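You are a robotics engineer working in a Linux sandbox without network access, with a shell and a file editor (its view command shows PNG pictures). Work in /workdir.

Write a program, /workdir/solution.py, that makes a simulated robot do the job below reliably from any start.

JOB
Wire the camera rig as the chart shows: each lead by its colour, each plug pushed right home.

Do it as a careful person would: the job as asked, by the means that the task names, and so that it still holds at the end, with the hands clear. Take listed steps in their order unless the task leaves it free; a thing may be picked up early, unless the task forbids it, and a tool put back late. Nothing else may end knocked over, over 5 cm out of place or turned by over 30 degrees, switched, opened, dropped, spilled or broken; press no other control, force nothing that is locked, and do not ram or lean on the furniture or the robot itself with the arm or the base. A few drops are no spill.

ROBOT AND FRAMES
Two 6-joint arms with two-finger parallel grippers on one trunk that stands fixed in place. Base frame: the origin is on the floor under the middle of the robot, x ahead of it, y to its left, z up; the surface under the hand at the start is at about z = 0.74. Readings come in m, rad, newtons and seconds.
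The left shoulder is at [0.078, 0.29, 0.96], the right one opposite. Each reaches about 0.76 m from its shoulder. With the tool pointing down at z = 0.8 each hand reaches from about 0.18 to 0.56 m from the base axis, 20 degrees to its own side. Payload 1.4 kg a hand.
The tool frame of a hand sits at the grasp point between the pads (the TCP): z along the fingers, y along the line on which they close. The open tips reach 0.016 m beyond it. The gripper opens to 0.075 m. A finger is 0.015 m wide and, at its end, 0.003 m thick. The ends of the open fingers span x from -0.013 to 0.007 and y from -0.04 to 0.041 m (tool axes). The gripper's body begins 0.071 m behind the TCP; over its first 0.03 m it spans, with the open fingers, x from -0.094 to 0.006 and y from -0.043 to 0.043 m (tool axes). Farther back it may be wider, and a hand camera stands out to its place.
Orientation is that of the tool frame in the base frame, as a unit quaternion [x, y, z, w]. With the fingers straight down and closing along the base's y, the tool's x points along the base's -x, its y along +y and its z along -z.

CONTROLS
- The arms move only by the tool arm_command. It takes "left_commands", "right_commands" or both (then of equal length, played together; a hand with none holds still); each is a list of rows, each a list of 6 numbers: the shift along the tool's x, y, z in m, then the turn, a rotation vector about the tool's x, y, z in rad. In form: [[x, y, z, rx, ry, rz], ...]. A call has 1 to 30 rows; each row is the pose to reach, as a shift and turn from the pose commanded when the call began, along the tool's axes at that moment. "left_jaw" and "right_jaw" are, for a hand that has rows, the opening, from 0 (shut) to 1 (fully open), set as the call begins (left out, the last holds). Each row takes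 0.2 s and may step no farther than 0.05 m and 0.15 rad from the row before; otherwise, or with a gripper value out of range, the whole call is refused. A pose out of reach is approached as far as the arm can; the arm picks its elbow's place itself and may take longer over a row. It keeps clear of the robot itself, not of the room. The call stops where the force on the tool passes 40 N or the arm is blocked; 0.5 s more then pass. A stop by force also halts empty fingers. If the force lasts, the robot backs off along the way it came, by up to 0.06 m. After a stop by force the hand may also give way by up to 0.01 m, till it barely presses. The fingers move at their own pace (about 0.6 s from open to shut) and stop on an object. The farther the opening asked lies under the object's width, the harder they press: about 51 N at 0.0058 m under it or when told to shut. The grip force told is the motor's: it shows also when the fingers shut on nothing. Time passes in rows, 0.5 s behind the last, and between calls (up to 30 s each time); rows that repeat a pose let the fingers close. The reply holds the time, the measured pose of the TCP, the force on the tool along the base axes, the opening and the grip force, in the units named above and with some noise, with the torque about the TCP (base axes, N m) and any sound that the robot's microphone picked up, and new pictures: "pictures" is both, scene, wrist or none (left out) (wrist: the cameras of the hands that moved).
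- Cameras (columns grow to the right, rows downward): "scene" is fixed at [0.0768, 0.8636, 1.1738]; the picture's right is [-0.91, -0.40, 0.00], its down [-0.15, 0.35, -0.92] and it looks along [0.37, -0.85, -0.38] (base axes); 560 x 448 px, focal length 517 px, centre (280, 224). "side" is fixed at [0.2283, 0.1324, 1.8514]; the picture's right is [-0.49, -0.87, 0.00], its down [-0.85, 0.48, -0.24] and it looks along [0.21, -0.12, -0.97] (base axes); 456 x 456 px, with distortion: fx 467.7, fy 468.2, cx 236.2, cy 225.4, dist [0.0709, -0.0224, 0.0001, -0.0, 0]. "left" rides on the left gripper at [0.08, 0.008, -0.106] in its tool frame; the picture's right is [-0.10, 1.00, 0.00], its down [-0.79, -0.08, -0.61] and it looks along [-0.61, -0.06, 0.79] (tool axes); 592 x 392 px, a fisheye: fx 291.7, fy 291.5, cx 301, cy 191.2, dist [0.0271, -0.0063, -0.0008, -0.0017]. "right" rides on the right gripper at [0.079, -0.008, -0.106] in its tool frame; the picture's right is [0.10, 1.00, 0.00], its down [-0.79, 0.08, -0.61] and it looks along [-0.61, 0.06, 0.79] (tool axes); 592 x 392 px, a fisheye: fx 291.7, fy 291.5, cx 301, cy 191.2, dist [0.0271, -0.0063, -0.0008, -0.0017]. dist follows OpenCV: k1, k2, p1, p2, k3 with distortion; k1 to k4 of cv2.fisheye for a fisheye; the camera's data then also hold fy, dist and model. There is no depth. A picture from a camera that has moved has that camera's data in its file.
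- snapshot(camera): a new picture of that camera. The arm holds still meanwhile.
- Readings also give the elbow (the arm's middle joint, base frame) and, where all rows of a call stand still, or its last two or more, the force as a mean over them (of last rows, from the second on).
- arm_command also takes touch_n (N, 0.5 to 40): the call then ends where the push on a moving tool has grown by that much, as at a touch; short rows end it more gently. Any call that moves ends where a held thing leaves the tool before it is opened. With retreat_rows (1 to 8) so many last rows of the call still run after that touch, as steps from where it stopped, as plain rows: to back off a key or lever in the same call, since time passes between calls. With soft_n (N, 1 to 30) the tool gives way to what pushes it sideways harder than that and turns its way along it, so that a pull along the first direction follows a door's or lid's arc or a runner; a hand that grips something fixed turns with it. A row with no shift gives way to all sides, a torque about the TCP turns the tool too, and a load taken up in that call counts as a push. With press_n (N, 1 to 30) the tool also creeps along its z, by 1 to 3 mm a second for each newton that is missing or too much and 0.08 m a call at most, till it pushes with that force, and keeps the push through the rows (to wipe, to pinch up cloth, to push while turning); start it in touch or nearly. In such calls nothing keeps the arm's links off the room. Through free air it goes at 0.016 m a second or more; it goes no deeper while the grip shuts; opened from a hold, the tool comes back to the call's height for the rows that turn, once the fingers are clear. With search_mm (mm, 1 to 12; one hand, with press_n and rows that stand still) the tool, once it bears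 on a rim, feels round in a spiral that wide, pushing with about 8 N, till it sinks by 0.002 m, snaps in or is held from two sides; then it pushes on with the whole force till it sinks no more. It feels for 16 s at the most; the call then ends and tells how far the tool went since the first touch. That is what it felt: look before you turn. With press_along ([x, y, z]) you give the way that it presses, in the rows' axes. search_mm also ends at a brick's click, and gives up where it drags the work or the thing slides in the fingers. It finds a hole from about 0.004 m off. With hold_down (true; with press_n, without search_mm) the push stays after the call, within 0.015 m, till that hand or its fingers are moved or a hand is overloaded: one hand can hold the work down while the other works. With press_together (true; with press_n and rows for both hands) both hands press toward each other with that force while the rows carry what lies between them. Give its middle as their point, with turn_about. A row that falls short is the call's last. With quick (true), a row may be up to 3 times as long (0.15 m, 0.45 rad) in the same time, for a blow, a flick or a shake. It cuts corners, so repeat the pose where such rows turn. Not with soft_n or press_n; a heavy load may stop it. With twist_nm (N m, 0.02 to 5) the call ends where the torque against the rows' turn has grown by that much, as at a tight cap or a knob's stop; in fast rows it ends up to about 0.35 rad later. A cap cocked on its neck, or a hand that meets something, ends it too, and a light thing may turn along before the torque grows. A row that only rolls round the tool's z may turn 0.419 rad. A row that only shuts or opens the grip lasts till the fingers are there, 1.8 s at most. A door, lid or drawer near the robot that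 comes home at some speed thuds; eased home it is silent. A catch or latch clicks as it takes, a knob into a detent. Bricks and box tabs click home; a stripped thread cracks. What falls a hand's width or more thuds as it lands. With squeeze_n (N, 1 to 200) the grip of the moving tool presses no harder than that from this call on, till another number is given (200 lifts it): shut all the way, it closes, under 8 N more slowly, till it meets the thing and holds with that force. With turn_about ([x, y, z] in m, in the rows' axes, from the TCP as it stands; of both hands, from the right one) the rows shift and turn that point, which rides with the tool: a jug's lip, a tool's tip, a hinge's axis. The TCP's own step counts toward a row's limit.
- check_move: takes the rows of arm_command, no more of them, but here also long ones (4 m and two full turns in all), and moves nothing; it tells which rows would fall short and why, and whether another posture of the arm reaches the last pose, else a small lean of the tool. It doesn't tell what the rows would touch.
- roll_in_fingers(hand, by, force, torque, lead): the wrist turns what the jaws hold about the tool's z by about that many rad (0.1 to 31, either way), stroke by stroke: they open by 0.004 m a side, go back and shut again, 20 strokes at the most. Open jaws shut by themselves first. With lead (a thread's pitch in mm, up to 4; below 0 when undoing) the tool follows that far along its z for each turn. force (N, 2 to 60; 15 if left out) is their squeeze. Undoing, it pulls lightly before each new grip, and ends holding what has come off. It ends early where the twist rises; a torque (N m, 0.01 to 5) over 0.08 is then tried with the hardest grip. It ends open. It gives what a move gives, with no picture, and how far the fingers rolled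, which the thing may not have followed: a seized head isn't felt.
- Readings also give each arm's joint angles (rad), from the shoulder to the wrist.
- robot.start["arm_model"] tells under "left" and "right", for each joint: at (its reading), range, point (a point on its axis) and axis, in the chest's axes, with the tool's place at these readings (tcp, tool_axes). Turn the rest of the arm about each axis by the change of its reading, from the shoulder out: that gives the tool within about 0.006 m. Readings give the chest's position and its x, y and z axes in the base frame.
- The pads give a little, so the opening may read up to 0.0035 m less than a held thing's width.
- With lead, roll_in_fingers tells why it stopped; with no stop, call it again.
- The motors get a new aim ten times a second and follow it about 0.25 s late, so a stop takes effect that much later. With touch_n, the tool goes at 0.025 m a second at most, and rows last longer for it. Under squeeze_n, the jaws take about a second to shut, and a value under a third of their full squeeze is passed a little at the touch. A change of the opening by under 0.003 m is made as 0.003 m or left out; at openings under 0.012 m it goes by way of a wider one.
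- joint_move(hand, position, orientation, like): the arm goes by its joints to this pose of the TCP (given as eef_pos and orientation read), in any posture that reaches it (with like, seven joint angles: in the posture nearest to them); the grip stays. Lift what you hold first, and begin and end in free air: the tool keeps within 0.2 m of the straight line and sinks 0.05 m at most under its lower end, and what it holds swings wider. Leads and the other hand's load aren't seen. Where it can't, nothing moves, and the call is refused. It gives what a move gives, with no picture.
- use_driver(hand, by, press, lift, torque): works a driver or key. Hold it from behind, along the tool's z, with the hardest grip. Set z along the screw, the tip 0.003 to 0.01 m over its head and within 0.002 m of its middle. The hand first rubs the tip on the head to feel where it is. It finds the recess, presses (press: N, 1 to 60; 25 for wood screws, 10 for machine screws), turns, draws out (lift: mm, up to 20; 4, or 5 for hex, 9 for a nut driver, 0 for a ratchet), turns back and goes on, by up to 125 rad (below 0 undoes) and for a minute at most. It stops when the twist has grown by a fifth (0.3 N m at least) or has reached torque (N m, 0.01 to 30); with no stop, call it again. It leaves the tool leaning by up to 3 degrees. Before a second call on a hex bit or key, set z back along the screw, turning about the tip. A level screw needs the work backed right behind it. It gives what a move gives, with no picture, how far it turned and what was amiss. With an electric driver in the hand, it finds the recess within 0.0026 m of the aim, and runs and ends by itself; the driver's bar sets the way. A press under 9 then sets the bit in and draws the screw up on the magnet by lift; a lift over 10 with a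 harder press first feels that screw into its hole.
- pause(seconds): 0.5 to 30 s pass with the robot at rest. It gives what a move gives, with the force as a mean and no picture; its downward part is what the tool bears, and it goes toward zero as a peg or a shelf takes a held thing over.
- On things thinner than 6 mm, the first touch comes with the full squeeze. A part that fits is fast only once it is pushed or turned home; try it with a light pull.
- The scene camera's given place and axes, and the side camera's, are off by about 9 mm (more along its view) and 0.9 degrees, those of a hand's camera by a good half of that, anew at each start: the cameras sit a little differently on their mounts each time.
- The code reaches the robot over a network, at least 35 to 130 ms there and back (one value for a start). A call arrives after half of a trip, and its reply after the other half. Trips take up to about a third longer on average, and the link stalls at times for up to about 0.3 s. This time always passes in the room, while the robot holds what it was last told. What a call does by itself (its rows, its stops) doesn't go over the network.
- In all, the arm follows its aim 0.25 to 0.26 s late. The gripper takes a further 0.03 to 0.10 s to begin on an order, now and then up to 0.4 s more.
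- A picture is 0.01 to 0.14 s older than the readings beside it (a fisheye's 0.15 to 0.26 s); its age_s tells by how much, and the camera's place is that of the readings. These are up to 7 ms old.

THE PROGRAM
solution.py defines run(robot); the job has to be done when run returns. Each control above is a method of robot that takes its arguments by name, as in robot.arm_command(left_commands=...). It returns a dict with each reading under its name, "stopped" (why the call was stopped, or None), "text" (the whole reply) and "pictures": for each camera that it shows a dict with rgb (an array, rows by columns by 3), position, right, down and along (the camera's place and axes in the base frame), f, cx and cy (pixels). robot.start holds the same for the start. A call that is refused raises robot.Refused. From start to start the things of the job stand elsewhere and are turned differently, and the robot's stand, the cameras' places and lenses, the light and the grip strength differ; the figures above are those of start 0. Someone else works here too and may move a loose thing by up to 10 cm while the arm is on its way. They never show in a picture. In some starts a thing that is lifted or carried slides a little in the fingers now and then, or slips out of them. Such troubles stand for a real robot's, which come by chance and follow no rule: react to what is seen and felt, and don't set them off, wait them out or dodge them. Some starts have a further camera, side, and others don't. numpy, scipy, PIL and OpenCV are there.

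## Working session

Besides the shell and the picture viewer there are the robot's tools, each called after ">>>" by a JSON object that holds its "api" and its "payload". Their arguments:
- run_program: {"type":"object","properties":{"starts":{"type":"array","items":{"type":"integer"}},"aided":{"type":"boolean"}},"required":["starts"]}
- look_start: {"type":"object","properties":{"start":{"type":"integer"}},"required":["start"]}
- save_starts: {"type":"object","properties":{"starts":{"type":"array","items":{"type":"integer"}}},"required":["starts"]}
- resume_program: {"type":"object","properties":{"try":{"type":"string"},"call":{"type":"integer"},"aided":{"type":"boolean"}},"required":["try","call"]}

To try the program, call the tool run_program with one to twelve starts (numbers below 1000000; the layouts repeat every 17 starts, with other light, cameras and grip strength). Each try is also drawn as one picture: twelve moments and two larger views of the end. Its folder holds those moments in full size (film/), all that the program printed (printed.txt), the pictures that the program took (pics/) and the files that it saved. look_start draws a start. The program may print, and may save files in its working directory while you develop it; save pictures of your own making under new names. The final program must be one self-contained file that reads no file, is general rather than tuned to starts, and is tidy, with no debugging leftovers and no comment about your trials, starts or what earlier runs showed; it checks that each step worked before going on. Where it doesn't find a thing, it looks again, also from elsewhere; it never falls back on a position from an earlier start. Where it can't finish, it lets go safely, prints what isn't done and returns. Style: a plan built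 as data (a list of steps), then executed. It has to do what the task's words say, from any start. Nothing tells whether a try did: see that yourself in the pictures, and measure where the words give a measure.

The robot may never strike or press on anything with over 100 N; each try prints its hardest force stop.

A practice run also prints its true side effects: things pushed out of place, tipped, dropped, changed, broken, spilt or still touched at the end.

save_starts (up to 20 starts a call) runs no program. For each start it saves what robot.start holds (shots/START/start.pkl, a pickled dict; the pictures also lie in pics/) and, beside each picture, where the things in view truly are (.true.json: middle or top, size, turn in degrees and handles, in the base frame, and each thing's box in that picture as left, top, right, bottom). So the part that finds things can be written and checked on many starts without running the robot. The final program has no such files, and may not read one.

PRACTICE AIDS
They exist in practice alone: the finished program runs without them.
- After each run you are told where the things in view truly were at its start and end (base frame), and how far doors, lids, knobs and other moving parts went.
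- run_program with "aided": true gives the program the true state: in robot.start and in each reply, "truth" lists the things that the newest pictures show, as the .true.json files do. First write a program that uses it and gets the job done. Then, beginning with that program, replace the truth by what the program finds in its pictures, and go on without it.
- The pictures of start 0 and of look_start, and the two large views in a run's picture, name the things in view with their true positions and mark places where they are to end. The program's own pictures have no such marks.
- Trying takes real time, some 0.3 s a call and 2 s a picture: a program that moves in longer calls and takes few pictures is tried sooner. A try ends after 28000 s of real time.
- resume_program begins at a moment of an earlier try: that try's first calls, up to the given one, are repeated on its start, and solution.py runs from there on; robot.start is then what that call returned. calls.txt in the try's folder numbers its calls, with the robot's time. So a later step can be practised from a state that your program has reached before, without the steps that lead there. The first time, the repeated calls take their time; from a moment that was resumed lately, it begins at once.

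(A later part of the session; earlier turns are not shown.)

```bash
cd /workdir && wc -l lib.py job.py && sed -n 1,430p job.py
```

```text
  938 lib.py
  847 job.py
 1785 total
from lib import *  #dev

# -------------------------------------------------------------- loose plugs

TILT = 27 * DEG
HOLD_AT = 23.5 * MM
ON_TABLE = np.diag([0.004, 0.004, 0.0003, 0.005, 0.005, 0.2]) ** 2
BRIGHT = (1.0, 0.0, 0.0)
IN_SOCKET = np.diag([0.004, 0.0008, 0.0006, 0.02, 0.05, 0.03]) ** 2


def socket_pose(socket):
    return Pose((0, SOCKETS[socket][1] * MM, 0))


def spread_about(pose, view, sizes):
    """A covariance from sizes along and across the line of sight to pose, and about pose's axes."""
    ray = (pose.p - view.camera.p) / np.linalg.norm(pose.p - view.camera.p)
    along, across, *turns = np.array(sizes) ** 2
    spread = np.zeros((6, 6))
    spread[:3, :3] = across * np.eye(3) + (along - across) * np.outer(ray, ray)
    spread[3:, 3:] = pose.R @ np.diag(turns) @ pose.R.T
    return spread


def spread_in_hand(pose, view, sizes):
    """A covariance for a held plug: sizes along, up and across the line of sight, and about its axes at the grip."""
    ray = (pose.p - view.camera.p) / np.linalg.norm(pose.p - view.camera.p)
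    up = np.cross(ray, pose.R[:, 1]) / np.linalg.norm(np.cross(ray, pose.R[:, 1]))
    root = np.zeros((6, 6))
    root[:3, :3] = np.c_[ray, up, np.cross(ray, up)] * sizes[:3] * MM
    root[3:, 3:] = pose.R * sizes[3:] * DEG
    root[:3, 3:] = -skew(HOLD_AT * pose.R[:, 0]) @ root[3:, 3:]
    return root @ root.T


def pinched(held):
    """The pose that the pads force on a plug which lay at held in the tool's frame."""
    ahead = held.R[:, 0] * (1, 0, 1) / np.hypot(held.R[0, 0], held.R[2, 0])
    return Pose(held.p * (1, 0, 1), np.c_[ahead, (0, 1, 0), np.cross(ahead, (0, 1, 0))])


def slide(pose, view, axis, by):
    """pose, moved along the line of sight till its coordinate axis has changed by so much."""
    ray = pose.p - view.camera.p
    return pose.shifted(*(ray * by / ray[axis]))


def lattice(xs, ys, z):
    return np.array([(x, y, z) for x in xs for y in ys])


def gaps(points, others):
    """For each point, how far the nearest of the others is, as seen from above."""
    return np.linalg.norm(points[:, None, :2] - others[:, :2], axis=2).min(1, initial=1.0)


def intrusion(points, sockets):
    """How far points lie inside the strip of the table over which the cords of some sockets will hang."""
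    ys = [socket_pose(socket).p[1] for socket in sockets]
    margin = np.interp(points[..., 0], (-0.13, -0.05), (0.016, 0.03))
    return margin + np.minimum(max(ys) - points[..., 1], points[..., 1] - min(ys))


class Grip:
    """A way to take a lead with the fingertips on the table; tool is given in the plug's frame."""

    def __init__(self, shape, spot=Pose((-HOLD_AT, 0, 0)), tilt=TILT, flipped=False, clutter=0.0):
        self.spot, self.tilt, self.flipped, self.clutter = spot, tilt, flipped, clutter
        self.on_body = spot.p[0] > -shape.length
        self.width = shape.width if self.on_body else 6 * MM
        self.jaw = self.width + (7 * MM if clutter > 0.05 and self.on_body else 11 * MM)
        heading = flat_pose(spot.p, spot.yaw + np.pi * flipped)
        tool = heading @ tool_pose((-10 * MM * np.sin(tilt), 0, 0), 0, tilt)
        self.tool = tool.shifted(z=-shape.height / 2 - (tool @ FINGER)[:, 2].min())


class Plug:
    """A loose plug as it was last seen."""

    def __init__(self, colour, shape, pose, score, ground):
        self.colour, self.shape, self.pose, self.score, self.ground = colour, shape, pose, score, ground
        self.mix, self.lead, self.on_edge = PAINTS[colour][1], np.zeros(2), False
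        self.trail = ground.trail(colour, shape, pose)
        self.beside = ground.view.free.copy()
        for part in shape.parts:
            hull = cv2.convexHull(ground.view.project(pose @ part).round().astype(np.int32))
            cv2.fillConvexPoly(self.beside, hull, 0)
            cv2.polylines(self.beside, [hull], True, 0, 4)
        self.grip = Grip(shape, clutter=self.clutter(Pose((-HOLD_AT, 0, 0)), shape.width))
        top = ground.view.paints_at(pose @ lattice(np.arange(-30, -2) * MM, (-0.002, 0.002), shape.height / 2))
        neutral = (COLOURS.index("white"), COLOURS.index("black"), BARE, -1)
        self.covered = float((~np.isin(top, (COLOURS.index(colour), *neutral))).mean())
        around = ground.view.paints_at(pose @ lattice(np.arange(-40, 20, 3) * MM, (-0.025, -0.016, 0.016, 0.025), 0))
        self.on_table = (around == BARE).sum() > 0.25 * (around >= 0).sum()
        self.paints = ground.view.paints_at(self.line())

    @property
    def middle(self):
        return self.pose @ np.array([-self.shape.length / 2, 0, 0])

    def spine(self, pose=None):
        """Points from the nose to the end of the boot."""
        return (pose or self.pose) @ lattice(np.linspace(self.shape.nose, -self.shape.length - self.shape.boot, 10), (0,), 0)

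    def line(self, steps=None):
        """Points a millimetre apart along the plug and on along its cord, for so many steps of its trail."""
        corners = np.array([*self.spine(), *(pose.p for pose in self.trail[:steps])])
        return np.linspace(corners[:-1], corners[1:], 6, endpoint=False, axis=1).reshape(-1, 3)

    def lies_under(self, other):
        """Whether another plug, or the first part of its cord, was seen to lie on this one's cord."""
        crossing = gaps(self.line(), other.line(10)) < 0.005
        return other.colour != self.colour and (self.paints[crossing] == COLOURS.index(other.colour)).sum() >= 3

    def heading_at(self, place):
        """The heading that the stiff cord will give the plug once it is moved to place."""
        tail = (self.trail or [self.pose])[-1] @ np.array([0.006 * len(self.trail) - 0.15, 0, 0])
        before, after = (complex(*(point - tail)[:2]) for point in (self.pose.p, place))
        return float(np.clip(self.pose.yaw + 1.2 * np.angle(after / before), -0.9, 0.9))

    def clutter(self, spot, width):
        """The share of the room for the fingers at spot that is taken by other things."""
        gaps = width / 2 + np.arange(1.5, 9) * MM
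        room = self.pose @ spot @ lattice(np.arange(-8, 8.1, 1.5) * MM, np.r_[gaps, -gaps], 0)
        room[:, 2] = TABLE_Z + 2.5 * MM
        view = self.ground.view
        shown = sample(self.beside, view.project(room), cv2.INTER_NEAREST) > 0
        return float((shown & (view.paints_at(room) != BARE)).sum() / max(shown.sum(), len(room) / 2))

    def gone_in(self, view):
        """Whether a view shows the bare table where the plug lay."""
        body = self.pose @ lattice(np.arange(-30, -1) * MM, (-0.003, 0, 0.003), 0)
        return (view.paints_at(body) == BARE).mean() > 0.5

    def grips(self):
        """The ways to take hold of the plug or its cord, in order to move it."""
        spots = [(Pose((-back * MM, 0, 0)), self.shape.width) for back in (10, 17, 24, 29)]
        spots += [(Pose((-43 * MM, 0, 0)), 8 * MM)] + [(self.pose.inv() @ pose, 7 * MM) for pose in self.trail]
        for spot, width in spots:
            clutter = self.clutter(spot, width)
            for tilt, flipped in itertools.product(np.array([-12, 8, 24, 35]) * DEG, (False, True)):
                yield Grip(self.shape, spot, tilt, flipped, clutter)


# ------------------------------------------------------------------- the job

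# The chart, from right to left; this is also the order of work, so that each cord comes to lie on the finished ones.
WIRING = {
    "orange": ("LAMP/POWER", "SUPPLY/LAMP"),
    "black": ("SUPPLY/TRIGGER", "TRIGGER/POWER"),
    "purple": ("TRIGGER/SYNC B", "CAMERA B/SYNC"),
    "yellow": ("TRIGGER/SYNC A", "CAMERA A/SYNC"),
    "green": ("CAMERA B/DATA", "RECORDER/CAM B"),
    "red": ("CAMERA A/DATA", "RECORDER/CAM A"),
    "white": ("RECORDER/LAN", "NETWORK/LAN"),
}
CLEAR_Z = 0.04
LIFT = 0.02
# x and z of the tool, its tilt and its opening, for looks at the table
LOOKOUTS = [(-0.17, 0.09, 0, 0.0), (-0.09, 0.04, 15, 0.075), (-0.24, 0.10, -15, 0.0), (-0.12, 0.04, 32, 0.075)]
# where the nose is aimed, try by try, in mm to the left of and above a socket's middle
AIMS = [(0, 0.4), (0, 0.4), (0, -0.8), (0, 1.6), (1.3, 0.4), (-1.3, 0.4), (0, -2), (0, 2.8)]
MOST_SETBACKS = 50
# newtons, row by row
FEEL = (4, 7.5, 7.5)
PUSHES = [(10, 20, 30, 25, 11, 3, 3), (11, 23, 33, 26, 12, 3, 3), (12, 25, 36, 26, 12, 3, 3)]


class Setback(Exception):
    """A step that did not work out."""


class Job:
    """The state of the work. Its steps may give further steps, which are then taken first."""

    def __init__(self, robot):
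        self.robot, self.front = robot, Front()
        self.troubles = (Setback, robot.Refused, ValueError, cv2.error)
        self.hands = {side: Hand(robot, side, self.front) for side in ("left", "right")}
        self.wiring = {socket: colour for colour, ends in WIRING.items() for socket in ends}
        self.shapes = {colour: Shape(SOCKETS[socket][0]) for socket, colour in self.wiring.items()}
        self.postures = {colour: [shape] + [Shape(shape.kind, on_edge=True)] * (not shape.round)
                         for colour, shape in self.shapes.items()}
        self.courses = {socket: np.zeros(len(COURSES)) for socket in SOCKETS}
        self.loose, self.awkward, self.stale, self.topples = [], set(), False, 0
        self.seated, self.proud = set(), set()
        self.tries, self.clearings, self.searches, self.checks = Counter(), Counter(), Counter(), 0
        self.tried_spots, self.checked = [], False
        self.hand = None

    # ---- moving about

    def use(self, side):
        """Makes the hand of a side the working one, with the other one out of its way."""
        if self.hand and self.hand.side != side:
            self.park(self.hand.side)
        self.hand = self.hands[side]
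        return self.hand

    def go(self, *waypoints, **options):
        view = self.hand.move(*waypoints, **options)
        if self.hand.stopped:
            raise Setback("the arm met something")
        return view

    def look(self, *waypoints, **options):
        return self.settle(self.go(*waypoints, look=True, **options))

    def settle(self, view):
        """Places a view by the rig's lettering, with the known plugs left out."""
        for socket in self.seated:
            view.cover(self.shapes[self.wiring[socket]], socket_pose(socket))
        if self.hand.load:
            view.cover(self.hand.load.shape, self.hand.tool @ self.hand.load.held)
        before = view.camera  #dev
        self.hand.sight(view)
        view.jump = dd(view.camera.minus(before))  #dev
        return view

    def route(self, goal):
        """Waypoints to goal that pass over everything on the table."""
        here = self.hand.tool
        rise = [here.shifted(z=CLEAR_Z - here.p[2])] if here.p[2] < CLEAR_Z - 0.008 else []
        drop = [goal.shifted(z=CLEAR_Z - goal.p[2])] if goal.p[2] < CLEAR_Z - 0.008 else []
        return rise + drop + [goal]

    def sides_near(self, y):
        """Both sides, first the one that is nearer to a place along the rig."""
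        place = self.hands["left"].base.inv() @ np.array([0, y, 0])
        return ("left", "right") if place[1] > 0 else ("right", "left")

    def clearance(self, points):
        """How far points stay from the devices and the seated plugs."""
        boxes = [((0.1, 0, -0.011), (0.105, 0.42, 0.053))]
        for socket in self.seated:
            shape, y = self.shapes[self.wiring[socket]], socket_pose(socket).p[1]
            boxes += [((-0.016, y, -0.001), (0.017, shape.width / 2, shape.height / 2 + 0.001)),
                      ((-0.043, y, -0.002), (0.011, 0.005, 0.006))]
        middles, halves = np.array(boxes).transpose(1, 0, 2)
        beyond = abs(points[:, None] - middles) - halves
        return (np.linalg.norm(beyond.clip(0), axis=2) + beyond.max(2).clip(None, 0)).min()

    def hanging(self):
        """Points along the seated plugs and their cords, as far as these are in the air."""
        cords = [socket_pose(socket) @ COURSES[self.courses[socket].argmax()] for socket in self.seated]
        return np.reshape(cords, (-1, 3))

    def sidestep(self, pose, grip, toward):
        """The shift from a grip at which the fingers come down with no hanging cord between them, best on the side of y = toward."""
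        spot, cords = pose @ grip.spot, self.hanging()
        ahead, aside, _ = (spot.inv() @ cords[cords[:, 2] > TABLE_Z + 0.011]).T
        shifts = [shift * spot.R[:, 1] for shift in np.arange(-20, 21) * 2 * MM
                  if (abs(aside[abs(ahead) < 0.026] - shift) > grip.jaw / 2 + 0.005).all()]
        return min(shifts, key=lambda shift: np.linalg.norm(shift) - 0.3 * shift[1] * np.sign(toward - spot.p[1]), default=None)

    def allows(self, side, pose, grip):
        """Whether a hand can take a grip on a plug at pose, clear of the devices, the seated plugs and their cords."""
        tool = pose @ grip.tool
        return (abs(tool.yaw) < 110 * DEG and self.clearance(tool @ gripper_points(grip.jaw)) > 0.0025
                and self.sidestep(pose, grip, 0.0) is not None and self.hands[side].reaches(tool))

    # ---- keeping track of the plugs

    def missing(self, colour):
        """How many plugs of a colour are still to be plugged in."""
        return sum(self.wiring[socket] == colour for socket in self.wiring.keys() - self.seated)

    def lying(self, colour):
        return [plug for plug in self.loose if plug.colour == colour]

    def note(self, view):
        """Brings the list of loose plugs up to date from a view; gives those that it shows."""
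        ground, fresh = Ground(view), []
        for socket in self.seated:
            if abs(socket_pose(socket).p[1] - view.camera.p[1]) < 0.16:
                paints = view.paints_at(socket_pose(socket) @ COURSES)
                fit = (paints == COLOURS.index(self.wiring[socket])) - 0.5 * (paints >= 0)
                self.courses[socket] = 0.4 * self.courses[socket] + fit.mean(1)
        for colour, shape in ((colour, shape) for colour in WIRING if self.missing(colour) for shape in self.postures[colour]):
            lenient = self.searches[colour] > 1
            for score, pose in ground.plugs(colour, shape):
                pose, agreeing = shape.fit(view, PAINTS[colour][1], pose, ON_TABLE, reaches=(3, 2, 1.5))
                plug = Plug(colour, shape, flat_pose(pose.p, pose.yaw), score + 0.5 * agreeing - 0.08 * shape.on_edge, ground)
                plain = ground.shows(shape, pose) and score > 0.55 and agreeing > 0.4 and (len(plug.trail) > 1 or score > 0.7)
                if plug.on_table and abs(pose.p[1]) < 0.58 and pose.p[0] > -0.3 and (plain or lenient and len(plug.trail) > 3):
                    fresh.append(plug)
        older = [plug for plug in self.loose if not plug.gone_in(view)]
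        self.loose = []
        for plug in sorted(fresh, key=lambda plug: -plug.score) + older:
            apart = all(np.linalg.norm(plug.middle - other.middle) > 0.011 for other in self.loose)
            if apart and len(self.lying(plug.colour)) < self.missing(plug.colour):
                self.loose.append(plug)
        D.keep('note', view, [(p.shape, p.pose) for p in self.loose], f"{view.patches} {view.jump}", ' '.join(f"{p.colour[:2]}{'E'*p.shape.on_edge}({p.pose.p[0]*1e3:.0f},{p.pose.p[1]*1e3:.0f},{p.pose.yaw/DEG:.0f} s{p.score:.2f} c{p.grip.clutter:.2f} v{p.covered:.2f} t{len(p.trail)})" for p in fresh if p in self.loose))  #dev
        return [plug for plug in fresh if plug in self.loose]

    def plug_in(self, view, socket):
        """The pose of the plug that is seen in a socket, or None."""
        colour, hole = self.wiring[socket], socket_pose(socket)
        shape = self.shapes[colour].behind(0)
        mix = BRIGHT if colour == "white" else PAINTS[colour][1]
        fits = [shape.fit(view, mix, hole.shifted(-out), IN_SOCKET, reaches=(4, 3, 2, 1.5)) for out in (0, 0.006)]
        if max(agreeing for _, agreeing in fits) < 0.7 and colour != "white":
            askew = [flat_pose(hole.p + (0.003, 0, 0), yaw * DEG) @ Pose((-0.004, 0, 0)) for yaw in (-20, -10, 10, 20)]
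            fits += [shape.fit(view, mix, pose, IN_SOCKET, reaches=(4, 3, 2, 1.5)) for pose in askew]
        pose, agreeing = max(fits, key=lambda fit: fit[1] + 4 * fit[0].p[0].clip(None, 0))
        body = view.paints_at(pose @ lattice(np.arange(-29, -3) * MM, (-0.003, 0, 0.003), 0.003))
        boot = view.paints_at(pose @ lattice(np.arange(-48, -40) * MM, (-0.001, 0, 0.001), 0))
        share = (boot != BARE).mean() if colour == "white" else (body == COLOURS.index(colour)).mean()
        D.keep('seat', view, [(shape, pose)], socket, view.patches, pp(hole.inv() @ pose), round(agreeing, 2), round(share, 2), np.array([f[0].p[0] * 1e3 for f in fits]))  #dev
        return pose if share > 0.5 and agreeing > (0.5 if colour == "white" else 0.3) else None

    @staticmethod
    def home(pose):
        """Whether a plug that is seen at pose sits deep and straight in its socket."""
        return pose is not None and pose.p[0] > -0.0015 and abs(pose.yaw) < 4 * DEG

    # ---- choosing what to do

    def fitter(self, plug, socket, pose=None):
        """The side that can take a plug as it lies, or from pose, and put it into socket; or None."""
        hole, pose = socket_pose(socket), pose or plug.pose
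        for side in self.sides_near((2 * hole.p[1] + pose.p[1]) / 3):
            if self.allows(side, pose, plug.grip) and self.hands[side].reaches(hole @ plug.grip.tool, 0.025):
                return side

    def strip(self, socket, plug):
        """The sockets whose cords a loose plug has to keep clear of, once socket is filled."""
        return (socket,) if self.wiring[socket] == plug.colour else WIRING[self.wiring[socket]]

    def in_way(self, plug, socket):
        """The other loose plugs that lie on this one's lead, or would lie under it if it were put into socket."""
        others = [other for other in self.loose if other is not plug and self.clearings[socket] < 4]
        return [other for other in others if intrusion(other.spine(), self.strip(socket, other)).max() > 0
                or any(end.lies_under(other) for end in self.lying(plug.colour))]

    def cost(self, plug, socket):
        """How unpromising it is to put plug into socket next."""
        left = socket == WIRING[plug.colour][1]
        crossed = any((other.middle[1] > plug.middle[1]) == left for other in self.lying(plug.colour) if other is not plug)
        return (len(self.in_way(plug, socket)) + 2 * crossed + 0.5 * left + 0.3 * self.tries[socket]
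                + 1.5 * plug.grip.clutter + 4 * plug.covered)

    def tow_grip(self, plug):
        """The best side and grip for moving a plug to a handier place."""
        def cost(grip):
            spot, heading = plug.pose @ grip.spot.p, (plug.pose @ grip.tool).yaw
            tried = sum(np.linalg.norm(spot - other) < 0.01 for other in self.tried_spots)
            overhung = gaps(spot[None], self.hanging())[0] < 0.012
            return (4 * grip.clutter + 8 * abs(grip.spot.p[0] + HOLD_AT) + 0.4 * (not grip.on_body) + 0.3 * tried
                    + 0.3 * overhung + 0.4 * abs(grip.tilt - 20 * DEG) + 0.15 * heading ** 2)

        for grip in sorted(plug.grips(), key=cost):
            for side in self.sides_near(plug.middle[1]):
                if self.allows(side, plug.pose, grip):
                    return side, grip
        raise Setback("there is no way to take hold of the plug")

    def free_place(self, plug, least, planned):
        """A clear place for the held plug, at least so far from where it lay and away from filled and planned sockets."""
        ground, hand, y = plug.ground, self.hand, socket_pose(plug.socket).p[1]
        taken = np.where(ground.seen, ~np.isin(ground.paint, (BARE, COLOURS.index(plug.colour))), 0.2).astype(np.float32)
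        for other in self.loose:
            end = other.trail[-1] if other.trail else other.pose @ Pose((-0.05, 0, 0))
            for line, width in ((other.spine(), 16), (np.vstack([other.line(), end @ np.array([-0.05, 0, 0])]), 8)):
                cv2.polylines(taken, [ground.cells(line).round().astype(np.int32)], False, 1.0, width)
        crowd = cv2.blur(taken, (11, 41))
        places = lattice(np.arange(-0.14, -0.054, 0.006), plug.pose.p[1] + np.arange(-0.2, 0.2, 0.004), 0)
        poses = [plug.shape.lying(*place[:2], plug.heading_at(place)) for place in places]
        spines = np.array([plug.spine(pose) for pose in poses])
        shifts = spines.mean(1)[:, :2] - plug.spine().mean(0)[:2]
        costs = 6 * sample(crowd, ground.cells(spines), cv2.INTER_NEAREST).mean(1)
        costs += 6 * np.linalg.norm(shifts, axis=1) + 2 * (np.linalg.norm(shifts, axis=1) < least)
        clearing = any(self.wiring[socket] != plug.colour for socket in planned)
        costs += 2 * (shifts[:, 1] < least) if clearing else 1.5 * abs(places[:, 1] - y)
        costs += 0 if plug.taken.on_body else 60 * (abs(shifts[:, 1]) + shifts[:, 0]).clip(0)
        for mate in self.lying(plug.colour):
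            costs += 0.8 * ((plug.middle[1] + shifts[:, 1] > mate.middle[1]) != (plug.middle[1] > mate.middle[1]))
        depths = [intrusion(spines, self.strip(socket, plug)).max(1) for socket in self.seated | planned]
        costs += np.interp(np.max(depths, 0), (-0.016, 0, 0.02, 0.2), (0, 1.2, 2.4, 5)) if depths else 0
        for pose, kept in itertools.product([poses[i] for i in costs.argsort()[:300]], (1, 0.5, 0)):
            pose = flat_pose(pose.p, kept * pose.yaw)
            tool = pose @ plug.taken.tool
            turn = abs(tool.yaw - (plug.pose @ plug.taken.tool).yaw)
            clear = self.clearance(tool @ gripper_points(plug.taken.jaw)) > 0.004
            if turn < 170 * DEG and clear and hand.reaches(tool) and self.fitter(plug, plug.socket, pose.shifted(0.01)):
                return pose
        return plug.pose

    # ---- steps: getting ready

    def park(self, side):
        hand = self.hand = self.hands[side]
        hand.move(*self.route(hand.base @ tool_pose((0.33, 0.42 * hand.sign, 0.97), 0, 10 * DEG)), hold=0)
        self.hand = None

    def calibrate(self, side):
        """Finds how the hand's camera sits, and where the rig stands."""
        hand = self.use(side)
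        nominal = hand.mount  #dev
        for x, y, tilt in ((0.38, 0.2, 20), (0.36, 0.3, 8), (0.33, 0.13, 28)):
            shots = []
            for jaw in (0.075, 0.052, 0.03):
                self.go(tool_pose((x, y * hand.sign, 0.86), 0, tilt * DEG), jaw=jaw, hold=4, look=True)
                shots.append((hand.reply["pictures"][side], hand.width))
            mount, agreeing = fit_mount(shots, hand.mount)
            if agreeing > 0.7:
                break
        if agreeing < 0.5:
            raise Setback("the fingers are not to be made out")
        hand.mount = mount
        view = hand.view(shots[-1][0])
        others = [(0.40, 0.12, 0.85, 28), (0.37, 0.28, 0.85, 22), (0.44, 0.2, 0.88, 20), (0.35, 0.1, 0.84, 25)]
        while not hand.find_rig(view):
            if not others:
                raise Setback("the rig is not in view")
            x, y, z, tilt = others.pop(0)
            view = self.go(tool_pose((x, y * hand.sign, z), 0, tilt * DEG), jaw=0.0, look=True)
        D.keep('rig', view, [], side, 'mount', dd(hand.mount.minus(nominal)), round(agreeing, 2), view.patches, pp(hand.base.inv()))  #dev
        for y in (0.33, 0.08):
            view = self.look(tool_pose((-0.11, y * hand.sign, 0.04), 0, 25 * DEG))
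            D.keep('cal', view, [], view.patches, view.jump)  #dev

    def survey(self, side):
        for y in (0.06, 0.18, 0.30, 0.42):
            self.look_out(y * self.hands[side].sign, LOOKOUTS[0], side)

    def look_out(self, y, lookout, side):
        x, z, tilt, jaw = lookout
        goal = tool_pose((x, y, z), 0, tilt * DEG)
```

```bash
cd /workdir && sed -n 430,900p job.py
```

```text
        goal = tool_pose((x, y, z), 0, tilt * DEG)
        if self.hands[side].reaches(goal):
            self.use(side)
            self.note(self.look(*self.route(goal), jaw=jaw))

    # ---- steps: wiring

    def wire(self):
        """Chooses the next piece of work, till all plugs are in or nothing is left to try."""
        if any([hand.heard("pop") for hand in self.hands.values()]) and self.checks < 8:
            return [("check_all",), ("wire",)]
        if self.stale and self.loose:
            return [("glance",), ("wire",)]
        lost = [colour for colour in WIRING if len(self.lying(colour)) < self.missing(colour)]
        for colour in lost:
            if not self.searches[colour]:
                return [("search", colour), ("wire",)]
        for (most_tries, most_searches), (colour, sockets) in itertools.product(((7, 2), (12, 4)), WIRING.items()):
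            choices = [(plug, socket) for socket in sockets for plug in self.lying(colour)
                       if socket not in self.seated and self.tries[socket] < most_tries]
            if choices:
                return [("approach", *min(choices, key=lambda choice: self.cost(*choice))), ("wire",)]
            if colour in lost and self.searches[colour] < most_searches:
                return [("search", colour), ("wire",)]
        if not self.checked and self.checks < 8:
            return [("check_all",), ("wire",)]

    def glance(self):
        """Looks over the part of the table where the work goes on, since one lead drags others along."""
        self.stale = False
        y = np.mean([plug.middle[1] for plug in next(filter(None, map(self.lying, WIRING)))]) + 0.03
        sides = [side for side in self.sides_near(y) if self.hands[side].reaches(tool_pose((LOOKOUTS[0][0], y, LOOKOUTS[0][1])))]
        if sides:
            self.look_out(y, LOOKOUTS[0], self.hand.side if self.hand and self.hand.side in sides else sides[0])

    def search(self, colour):
        """Looks from one place after another till the plugs of a colour are accounted for."""
        self.searches[colour] += 1
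        D.say('===== search', colour)  #dev
        middle = np.mean([socket_pose(socket).p[1] for socket in WIRING[colour]]) + 0.03 * (self.searches[colour] - 1)
        for lookout, step in itertools.product(LOOKOUTS, (0, 1, -1, 2, -2)):
            self.look_out(middle + 0.08 * step, lookout, self.sides_near(middle + 0.03 * step)[0])
            if len(self.lying(colour)) == self.missing(colour):
                return
        return [("check_all",)]

    def outlook(self, plug, side):
        """Makes ready the hand, if possible of that side, that can look at a plug from close by; gives its pose."""
        x, y = np.clip(plug.middle[0] - 0.015, -0.2, -0.065), np.clip(plug.middle[1], -0.5, 0.5)
        for ahead, side, tilt, share in itertools.product((0, 0.04), (side, *self.hands), (12, 25, 0, -12), (1, 0.5, 0)):
            goal = tool_pose((min(x + ahead, -0.065), y, CLEAR_Z), share * np.clip(plug.pose.yaw, -0.9, 0.9), tilt * DEG)
            if self.hands[side].reaches(goal):
                self.use(side)
                return goal
        self.loose.remove(plug)
        raise Setback("the plug is out of reach")

    def inspect(self, plug, side):
        """Looks at a plug from close by; gives it as it is found there."""
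        for _ in range(3):
            view = self.look(*self.route(self.outlook(plug, side)), jaw=0.06)
            shifts = {other: np.linalg.norm(other.middle - plug.middle)
                      for other in self.note(view) if other.colour == plug.colour}
            nearest = min(shifts, key=shifts.get, default=None)
            unseen = plug in self.loose
            if unseen:
                self.loose.remove(plug)
            if nearest and shifts[nearest] < 0.025:
                return nearest
            plug = Plug(plug.colour, plug.shape, plug.pose, 0.0, Ground(view))
            if unseen and len(plug.trail) > 3:
                self.loose.append(plug)
                self.awkward.add(plug.colour)
                return plug
            if not nearest:
                break
            plug = nearest
        raise Setback("the plug is not where it was")

    def approach(self, plug, socket):
        """Plans the work on one plug: room for its cord first, then into its socket, or else to a handier place."""
        self.checked = False
        D.say('=====', plug.colour, socket, pp(plug.pose), 'try', self.tries[socket] + 1)  #dev
        if not self.in_way(plug, socket):
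            self.tries[socket] += 1
            plug = self.inspect(plug, self.fitter(plug, socket) or self.sides_near(plug.middle[1])[0])
        for other in self.in_way(plug, socket):
            self.clearings[socket] += 1
            seen = self.inspect(other, self.sides_near(other.middle[1])[0])
            empty = [end for end in WIRING[other.colour] if end not in self.seated and end != socket]
            return self.tow(seen, empty[0], {socket}) if np.linalg.norm(seen.middle - other.middle) < 0.008 else []
        side = self.fitter(plug, socket)
        untidy = (plug.grip.clutter > 0.3 or plug.covered > 0.1) and self.tries[socket] % 3 != 0
        if not side or untidy or plug.shape.on_edge or plug.colour in self.awkward:
            return self.tow(plug, socket, set())
        return [("pick", plug, plug.grip, side, socket), ("carry", socket), ("insert", socket), ("release",),
                ("confirm", socket)]

    def tow(self, plug, socket, planned):
        """The steps that move a plug, which is meant for socket, to a clear place."""
        self.awkward.discard(plug.colour)
        side, grip = self.tow_grip(plug)
        self.tried_spots.append(plug.pose @ grip.spot.p)
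        D.say('tow', plug.colour, side, pp(plug.pose), pp(grip.spot), round(grip.tilt / DEG), grip.flipped, round(grip.clutter, 2))  #dev
        return [("pick", plug, grip, side, socket), ("put_down", 0.025, planned), ("release",), ("look_back",)]

    def pick(self, plug, grip, side, socket):
        """Lowers the fingers round a plug or its cord till they touch the table, and shuts them."""
        hand, shape, pose, exact = self.use(side), plug.shape, plug.pose, grip is plug.grip
        room, lead = (grip.jaw - grip.width) / 2, np.zeros(3)

        def sight(view, pose, depth):
            spread = spread_about(pose, view, (depth, 0.004, 0.01, 0.01, 0.1))
            seen, agreeing = shape.seek(view, plug.mix, pose, spread)
            D.keep('pick', view, [(shape, seen)], view.patches, view.jump, 'plug', pp(seen), round(agreeing, 2), 'off', dd(hand.tool.minus(seen @ grip.tool)), hand.force)  #dev
            if agreeing < 0.4 and exact:
                self.awkward.add(plug.colour)
                raise Setback("the plug is not under the hand")
            pose = flat_pose(seen.p, seen.yaw) if agreeing > 0.4 and grip.on_body else pose
            miss = hand.tool.minus(pose @ grip.tool)
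            return pose, (pose @ grip.spot).R.T @ miss[:3], miss[5]

        for _ in range(4):
            aside = self.sidestep(pose, grip, socket_pose(socket).p[1])
            parting = aside is not None and aside.any()
            goal = pose @ grip.tool.shifted(z=shape.height + 0.002 if parting else 0.022)
            if parting: D.say('parting', aside * 1e3)  #dev
            view = self.look(*(self.route(goal.shifted(*aside)) + [goal] if parting else self.route(goal)), jaw=grip.jaw)
            pose, miss, turn = sight(view, pose, 0.004)
            if abs(miss[1]) < 0.004 and abs(miss[0]) < 0.01 and abs(turn) < 5 * DEG:
                break
        for attempt in range(4):
            goal = (pose @ grip.tool).shifted(*lead)
            view = self.look(goal.shifted(z=0.012), goal.shifted(z=-0.004), slow=1, press=np.zeros(6))
            lead = lead - 0.6 * np.clip(hand.tool.p - (pose @ grip.tool).p, -0.006, 0.006) * (1, 1, 0)
            pose, miss, turn = sight(view, pose, 0.004)
            if miss[2] > 0.009 and hand.force[2] > 5 and (attempt or abs(miss[1]) < room):
                break
            if miss[2] < 0.003:
                pose, miss, turn = sight(view, slide(pose, view, 2, miss[2]), 0.0002)
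            if miss[2] < (0.003 if exact else 0.006) and abs(miss[1]) < room and -0.005 < miss[0] < 0.003 and abs(turn) < 6 * DEG:
                break
            lead[2] -= 0.002 * (miss[2] > 0.003 and hand.force[2] < 4)
        if miss[2] > (0.003 if exact else 0.007) or abs(miss[1]) > room + 0.002 or abs(miss[0]) > 0.006:
            self.awkward.add(plug.colour)
            raise Setback("the fingers do not get down beside the plug")
        view = self.settle(hand.send([hand.aim] * 6, jaw=0.0, look=True))
        D.say('width', hand.width, hand.reply[hand.side + '_grasp_force'])  #dev
        widths = [posture.width for posture in self.postures[plug.colour]] if grip.on_body else [grip.width]
        if not min(widths) - 0.004 < hand.width < max(widths) + (0.0005 if exact else 0.004):
            self.awkward.add(plug.colour)
            raise Setback("the grip is not on the plug alone")
        plug.held, plug.taken, plug.socket, hand.load = hand.tool.inv() @ pose, grip, socket, plug
        plug.on_edge = len(widths) > 1 and hand.width < min(widths) + 0.001
        self.loose.remove(plug)
        if exact and plug.on_edge:
            raise Setback("the plug lies on its edge")
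        if exact:
            self.measure_grip(view, slide(pose, view, 2, hand.tool.minus(pose @ grip.tool)[2]))

    def measure_grip(self, view, pose):
        """Finds how a plug that was just taken, and still lies on the table, sits in the fingers."""
        tool, plug = self.hand.tool, self.hand.load
        expected = tool @ pinched(tool.inv() @ pose)
        pose, agreeing = plug.shape.seek(view, plug.mix, expected, spread_in_hand(expected, view, (0.2, 2, 0.5, 0.6, 0.5, 1)))
        rear, _ = plug.shape.behind(-plug.shape.length).fit(
            view, BRIGHT, pose, spread_in_hand(pose, view, (0.2, 1, 0.3, 0.3, 0.3, 0.3)), (3, 2, 1.5))
        plug.held, plug.rear = tool.inv() @ pose, pose.inv() @ rear
        D.keep('held', view, [(plug.shape, pose)], view.patches, dd(pose.minus(expected)), round(agreeing, 2), round(_, 2), 'nominal', pp(plug.grip.tool @ plug.held))  #dev
        if agreeing < 0.45:
            raise Setback("the plug is not to be made out in the fingers")

    def way_to(self, goal):
        """Waypoints that draw the held plug from under whatever lies over it, and take it over goal no higher than need be."""
        hand, plug, cords = self.hand, self.hand.load, self.hanging()
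        pose = hand.tool @ plug.held

        def top_near(pose):
            return cords[gaps(cords, plug.spine(pose)) < 0.02, 2].max(initial=Ground.LEVEL)

        outline = pose @ np.vstack(plug.shape.parts)
        overhead = any(self.clearance(outline * (1, 1, 0) + (0, 0, z)) < 0.008 for z in (-0.004, 0.004))
        back = min((-0.056 if overhead else -0.02) - outline[:, 0].max(), 0)
        snared = pose.p[2] < -0.02 and (plug.covered > 0.02 or top_near(pose) > Ground.LEVEL)
        draws = [(min(-by * pose.R[0, 0], back), -by * pose.R[1, 0], 0.004) for by in (0.03 * snared, 0.015 * snared, 0)]
        pose = pose.shifted(*next((draw for draw in draws if hand.reaches(hand.tool.shifted(*draw))), draws[-1]))
        span = goal.minus(pose)
        way = [pose.nudged(span * share) for share in np.linspace(0, 1, 2 + int(np.linalg.norm(span[:3]) / 0.014))]
        heights = np.array([max(step.p[2], top_near(step) + LIFT) if plug.taken.on_body else pose.p[2] for step in way])
        heights = np.minimum(np.maximum.accumulate(heights), np.maximum.accumulate(heights[::-1])[::-1])
        D.say('way', pp(pose)[:3], 'snared' * int(snared), 'top', round(heights.max() * 1e3))  #dev
        return [step @ plug.held.inv() for step in [pose] + [step.shifted(z=z - step.p[2]) for step, z in zip(way, heights)]]

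    def tool_for(self, socket, depth, aside):
        """The tool's pose at which the held plug's nose is so deep in a socket, and so far off its middle."""
        plug = self.hand.load
        return socket_pose(socket).shifted(depth - plug.shape.nose, *aside) @ plug.held.inv()

    def nose_offset(self, socket):
        plug = self.hand.load
        return self.hand.tool @ plug.held @ np.array([plug.shape.nose, 0, 0]) - socket_pose(socket).p

    def land(self, socket, waypoints, depth, aim, press=None):
        """Brings the nose straight to a point before a socket, and learns by how much to lead it next time."""
        plug = self.hand.load
        run_in = [self.tool_for(socket, depth - back, aim + plug.lead) for back in (0.004, 0)]
        view = self.hand.land(*waypoints, *run_in, press=press)
        if self.hand.stopped:
            raise Setback("the arm met something")
        lag = self.nose_offset(socket)[1:] - aim  #dev
        plug.lead = np.clip(plug.lead - 0.75 * (self.nose_offset(socket)[1:] - aim), -0.005, 0.005)
        self.check_grip(self.settle(view))
        D.say('land', aim * 1e3, 'lag', lag * 1e3, 'lead', plug.lead * 1e3, 'nose', self.nose_offset(socket) * 1e3, self.hand.force)  #dev
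        return view

    def carry(self, socket):
        """Brings the held plug before its socket."""
        before = self.tool_for(socket, -0.02, (0, 0))
        self.land(socket, self.way_to(before @ self.hand.load.held) + [before], -0.008, MM * np.array(AIMS[0]))

    def check_grip(self, view):
        """Looks whether the plug has slid in the fingers, and follows it if it has."""
        hand, plug = self.hand, self.hand.load
        if hand.width < plug.shape.width - 0.005:
            raise Setback("the plug slipped out")
        expected, nose = hand.tool @ plug.held, np.array([plug.shape.nose, 0, 0])
        if plug.colour == "white":
            # Only its rear shows against the pale devices: enough to notice a slip, but not to follow it.
            rear, spread = plug.shape.behind(-plug.shape.length), spread_in_hand(expected, view, (0.2, 2, 0.3, 0.3, 0.3, 0.3))
            pose, agreeing = rear.fit(view, BRIGHT, expected @ plug.rear, spread)
            shift = np.linalg.norm(pose.p - (expected @ plug.rear).p)
            D.keep('grip', view, [(rear, pose)], view.patches, view.jump, 'rear', round(shift * 1e3, 1), round(agreeing, 2), hand.width, D.truth(hand, plug.colour))  #dev
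            if agreeing < 0.3 or shift > 0.0014:
                raise Setback("the plug has shifted in the fingers")
            return
        spread = spread_in_hand(expected, view, (0.2, 1, 0.3, 0.5, 1.5, 0.7))
        pose, agreeing = plug.shape.fit(view, plug.mix, expected, spread, (3, 2, 1.5, 1.5))
        narrow = agreeing  #dev
        if agreeing < 0.75:
            spread, pivot = spread_in_hand(expected, view, (0.3, 4, 0.3, 0.5, 8, 0.7)), Pose((-HOLD_AT, 0, 0))
            starts = [expected @ pivot @ Pose((0, 0, z * MM), rotation((0, pitch * DEG, 0))) @ pivot.inv()
                      for z in (-5, -2.5, 0, 2.5, 5) for pitch in (-12, -6, 0, 6, 12)]
            fits = [plug.shape.fit(view, plug.mix, expected, spread, (4, 3, 2, 1.5), start) for start in starts]
            pose, agreeing = max([(pose, agreeing + 0.1)] + fits, key=lambda fit: fit[1])
        D.keep('grip', view, [(plug.shape, pose)], view.patches, view.jump, 'change', dd(pose.minus(expected)), round(narrow, 2), round(agreeing, 2), hand.width, D.truth(hand, plug.colour))  #dev
        if np.linalg.norm(pose @ nose - expected @ nose) > 0.0004:
            plug.held = hand.tool.inv() @ pose
        off = (plug.held @ plug.grip.tool).minus(Pose())
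        if agreeing < 0.5 or np.linalg.norm(off[:3]) > 0.011 or np.linalg.norm(off[3:]) > 10 * DEG:
            raise Setback("the plug has shifted in the fingers")

    def push(self, socket, forces):
        """Presses the held plug along its socket with one force after another; gives how deep the nose is then."""
        hand = self.hand
        newton, rest = hand.lead_for(np.array([1.0, 0, 0]), socket_pose(socket).p), hand.q - hand.sag
        view = self.settle(hand.send([rest + force * newton for force in forces], quick=True, look=True))
        D.keep('push', view, [(hand.load.shape, hand.tool @ hand.load.held)], max(forces), view.patches, view.jump, 'nose', self.nose_offset(socket) * 1e3, pp(hand.tool @ hand.load.held)[3:], hand.force, D.truth(hand, hand.load.colour), hand.sounds, str(hand.stopped)[11:16])  #dev
        return self.nose_offset(socket)[0]

    def drive(self, socket, snapped=False):
        """Pushes the entered plug, harder each time, till it is heard and seen to be home; tells whether it is."""
        hand, slack = self.hand, 0.0008 if snapped else 0.002
        for forces in PUSHES:
            short = hand.load.shape.nose - self.push(socket, forces)
            snapped |= hand.heard("snap", "click")
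            if snapped and short < slack:
                return True
            if short > hand.load.shape.nose - 0.0015:
                return False
        return short < (0.0035 if snapped else 0.0015)

    def ease(self):
        """Takes the strain off the arm."""
        hand = self.hand
        rest = hand.motors - hand.sag
        hand.send([hand.aim + (rest - hand.aim) * share for share in (0.5, 0.9, 0.9)])

    def insert(self, socket):
        """Sets the nose on the socket, feels whether it enters, and pushes it home."""
        hand, plug, aims = self.hand, self.hand.load, list(MM * np.array(AIMS))
        hand.heard("snap", "click")
        for landing in range(14):
            depth, *aside = self.nose_offset(socket)
            back = [self.tool_for(socket, -0.004, aside)] if depth > -0.003 else []
            view = self.land(socket, back, 0.001, aims[0], hand.lead_for(np.array([2.0, 0, 0]), socket_pose(socket).p))
            plug.held = hand.tool.inv() @ slide(hand.tool @ plug.held, view, 0, -self.nose_offset(socket)[0])
            D.say('    miss', self.nose_offset(socket)[1:] * 1e3 - aims[0] * 1e3)  #dev
            if abs(self.nose_offset(socket)[1:] - aims[0]).max() > 0.001 + 0.0001 * landing:
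                continue
            depth = self.push(socket, FEEL)
            if depth > 0.0007 and self.drive(socket):
                return
            self.ease()
            if depth > 0.0007 or hand.adrift:
                self.look(self.tool_for(socket, -0.03, self.nose_offset(socket)[1:]), slow=1, press=np.zeros(6))
                if self.nose_offset(socket)[0] > 0:
                    return
                hand.resync()
            aims.pop(0)
            if not aims:
                break
        raise Setback("the plug does not go in")

    def release(self):
        """Opens the fingers without strain and lifts them clear; on the way they topple a plug that stands on its edge."""
        hand, plug = self.hand, self.hand.load
        self.ease()
        hand.load, self.stale = None, True
        hand.send([hand.motors - hand.sag] * 3, jaw=hand.width + 0.013)
        if plug.on_edge:
            self.topples += 1
            level = hand.tool.shifted(z=TABLE_Z + 0.0125 - (hand.tool @ FINGER)[:, 2].min())
            hand.move(level, level @ Pose((0, 0.021 if self.topples % 2 else -0.021, 0)), slow=1)
            D.say('topple', (hand.tool @ FINGER)[:, 2].min() * 1e3 - TABLE_Z * 1e3)  #dev
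        hand.move(hand.tool.shifted(-0.004, 0, 0.02), hand.tool.shifted(-0.01, 0, CLEAR_Z - hand.tool.p[2]), hold=0)
        hand.resync()

    def put_down(self, least, planned):
        """Lays the held plug on a clear part of the table."""
        hand, plug = self.hand, self.hand.load
        place = self.free_place(plug, least, planned)
        D.say('put down', pp(place))  #dev
        goal = place @ plug.taken.tool
        hand.move(*self.way_to(place), goal.shifted(z=0.004), goal, slow=1, press=np.zeros(6))
        self.loose.append(Plug(plug.colour, plug.shape, place, 0.0, plug.ground))

    def look_back(self):
        """Looks where the plug that was put down has come to rest."""
        self.note(self.look(*self.route(self.outlook(self.loose[-1], self.hand.side)), jaw=0.06))

    def confirm(self, socket):
        """Looks whether the plug has stayed in its socket."""
        self.seated.add(socket)
        self.proud.discard(socket)
        self.searches[self.wiring[socket]] = 0
        view = self.look(tool_pose((-0.055, socket_pose(socket).p[1], 0.05), 0, 22 * DEG), jaw=0.06)
        if not self.home(self.plug_in(view, socket)):
            return [("check", [socket])]
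        self.note(view)

    def check_all(self):
        self.checks, self.checked = self.checks + 1, True
        sockets = list(SOCKETS)[::1 if self.hand and self.hand.side == "left" else -1]
        return [("check", sockets[a:b]) for a, b in ((0, 3), (3, 7), (7, 11), (11, 14))]

    def check(self, sockets):
        """Looks at some neighbouring sockets from above, and again at any whose plug does not seem home."""
        ys = {socket: socket_pose(socket).p[1] for socket in sockets}
        found = {}
        for shift in (None, -0.03, 0.04):
            doubtful = [socket for socket in sockets if not self.home(found.get(socket))]
            doubtful = [socket for socket in doubtful if shift is None or socket in self.seated or found[socket]]
            if not doubtful:
                break
            y = np.mean([ys[socket] for socket in doubtful]) + (shift or 0)
            self.use(self.sides_near(np.mean(list(ys.values())))[0])
            view = self.look(*self.route(tool_pose((-0.015, y, 0.078), 0, 20 * DEG)), jaw=0.0)
            for socket in doubtful:
                found[socket] = self.plug_in(view, socket) or found.get(socket)
        self.seated = (self.seated - set(sockets)) | {socket for socket in sockets if found[socket]}
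        self.proud = (self.proud - set(sockets)) | {socket for socket in sockets
                                                    if found[socket] and not self.home(found[socket])}
        return [step for socket in sockets if socket in self.proud and self.tries[socket] < 12
                for step in (("press_home", socket, found[socket]), ("release",), ("confirm", socket))]

    def press_home(self, socket, pose):
        """Takes hold of a plug that stands out of its socket and pushes it in."""
        D.say('===== press home', socket, pp(pose))  #dev
        hand, colour = self.use(self.sides_near(pose.p[1])[0]), self.wiring[socket]
        grip, self.checked = Grip(self.shapes[colour]), False
        self.tries[socket] += 2
        straight = socket_pose(socket).shifted(pose.p[0])
        askew = abs((pose @ grip.spot).p[1] - straight.p[1])
        self.look(*self.route((straight @ grip.tool).shifted(z=0.02)), jaw=grip.jaw + 2.5 * askew)
        view = self.look(straight @ grip.tool, slow=1)
        hand.send([hand.aim] * 6, jaw=0.0)
        plug = Plug(colour, self.shapes[colour], straight, 1.0, Ground(view))
        plug.held, plug.taken, plug.socket, hand.load = hand.tool.inv() @ straight, grip, socket, plug
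        self.push(socket, FEEL)
        self.drive(socket, snapped=True)

    def recover(self):
        """Lets go of whatever is held, on the table, and lifts the hand."""
        hand, self.stale = self.hand, True
        if hand and hand.load and hand.width > (0.008 if hand.load.taken.on_body else 0.002):
            with contextlib.suppress(*self.troubles):
                self.ease()
                self.put_down(0.0, set())
            self.release()
        elif hand:
            hand.load = None
            hand.send([hand.motors - hand.sag] * 3, jaw=min(hand.width + 0.01, 0.075))
            hand.move(hand.tool.shifted(z=max(0, CLEAR_Z - hand.tool.p[2])), hold=0)
            hand.resync()


def run(robot):
    job, setbacks = Job(robot), 0
    plan = [("park", "right"),
            ("calibrate", "left"), ("survey", "left"),
            ("calibrate", "right"), ("survey", "right"),
            ("wire",)]
    while plan and setbacks < MOST_SETBACKS:
        action, *arguments = plan.pop(0)
        if action == "wire" and len(robot.log) > D.cap: break  #dev
        try:
            plan[:0] = getattr(job, action)(*arguments) or []
        except job.troubles as setback:
            print(f"{action}: {setback}")
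            D.say('SETBACK', action, setback)  #dev
            if not isinstance(setback, Setback): D.say(__import__('traceback').format_exc())  #dev
            setbacks += 1
            job.recover()
            plan = [] if action == "calibrate" else plan if action == "survey" else [("wire",)]
    for side in sorted(job.hands, key=lambda side: job.hands[side] is not job.hand):
        job.park(side)
    undone = [socket for socket in job.wiring if socket not in job.seated - job.proud]
    print("Not plugged in: " + ", ".join(undone) if undone else "All plugs are in.")
```

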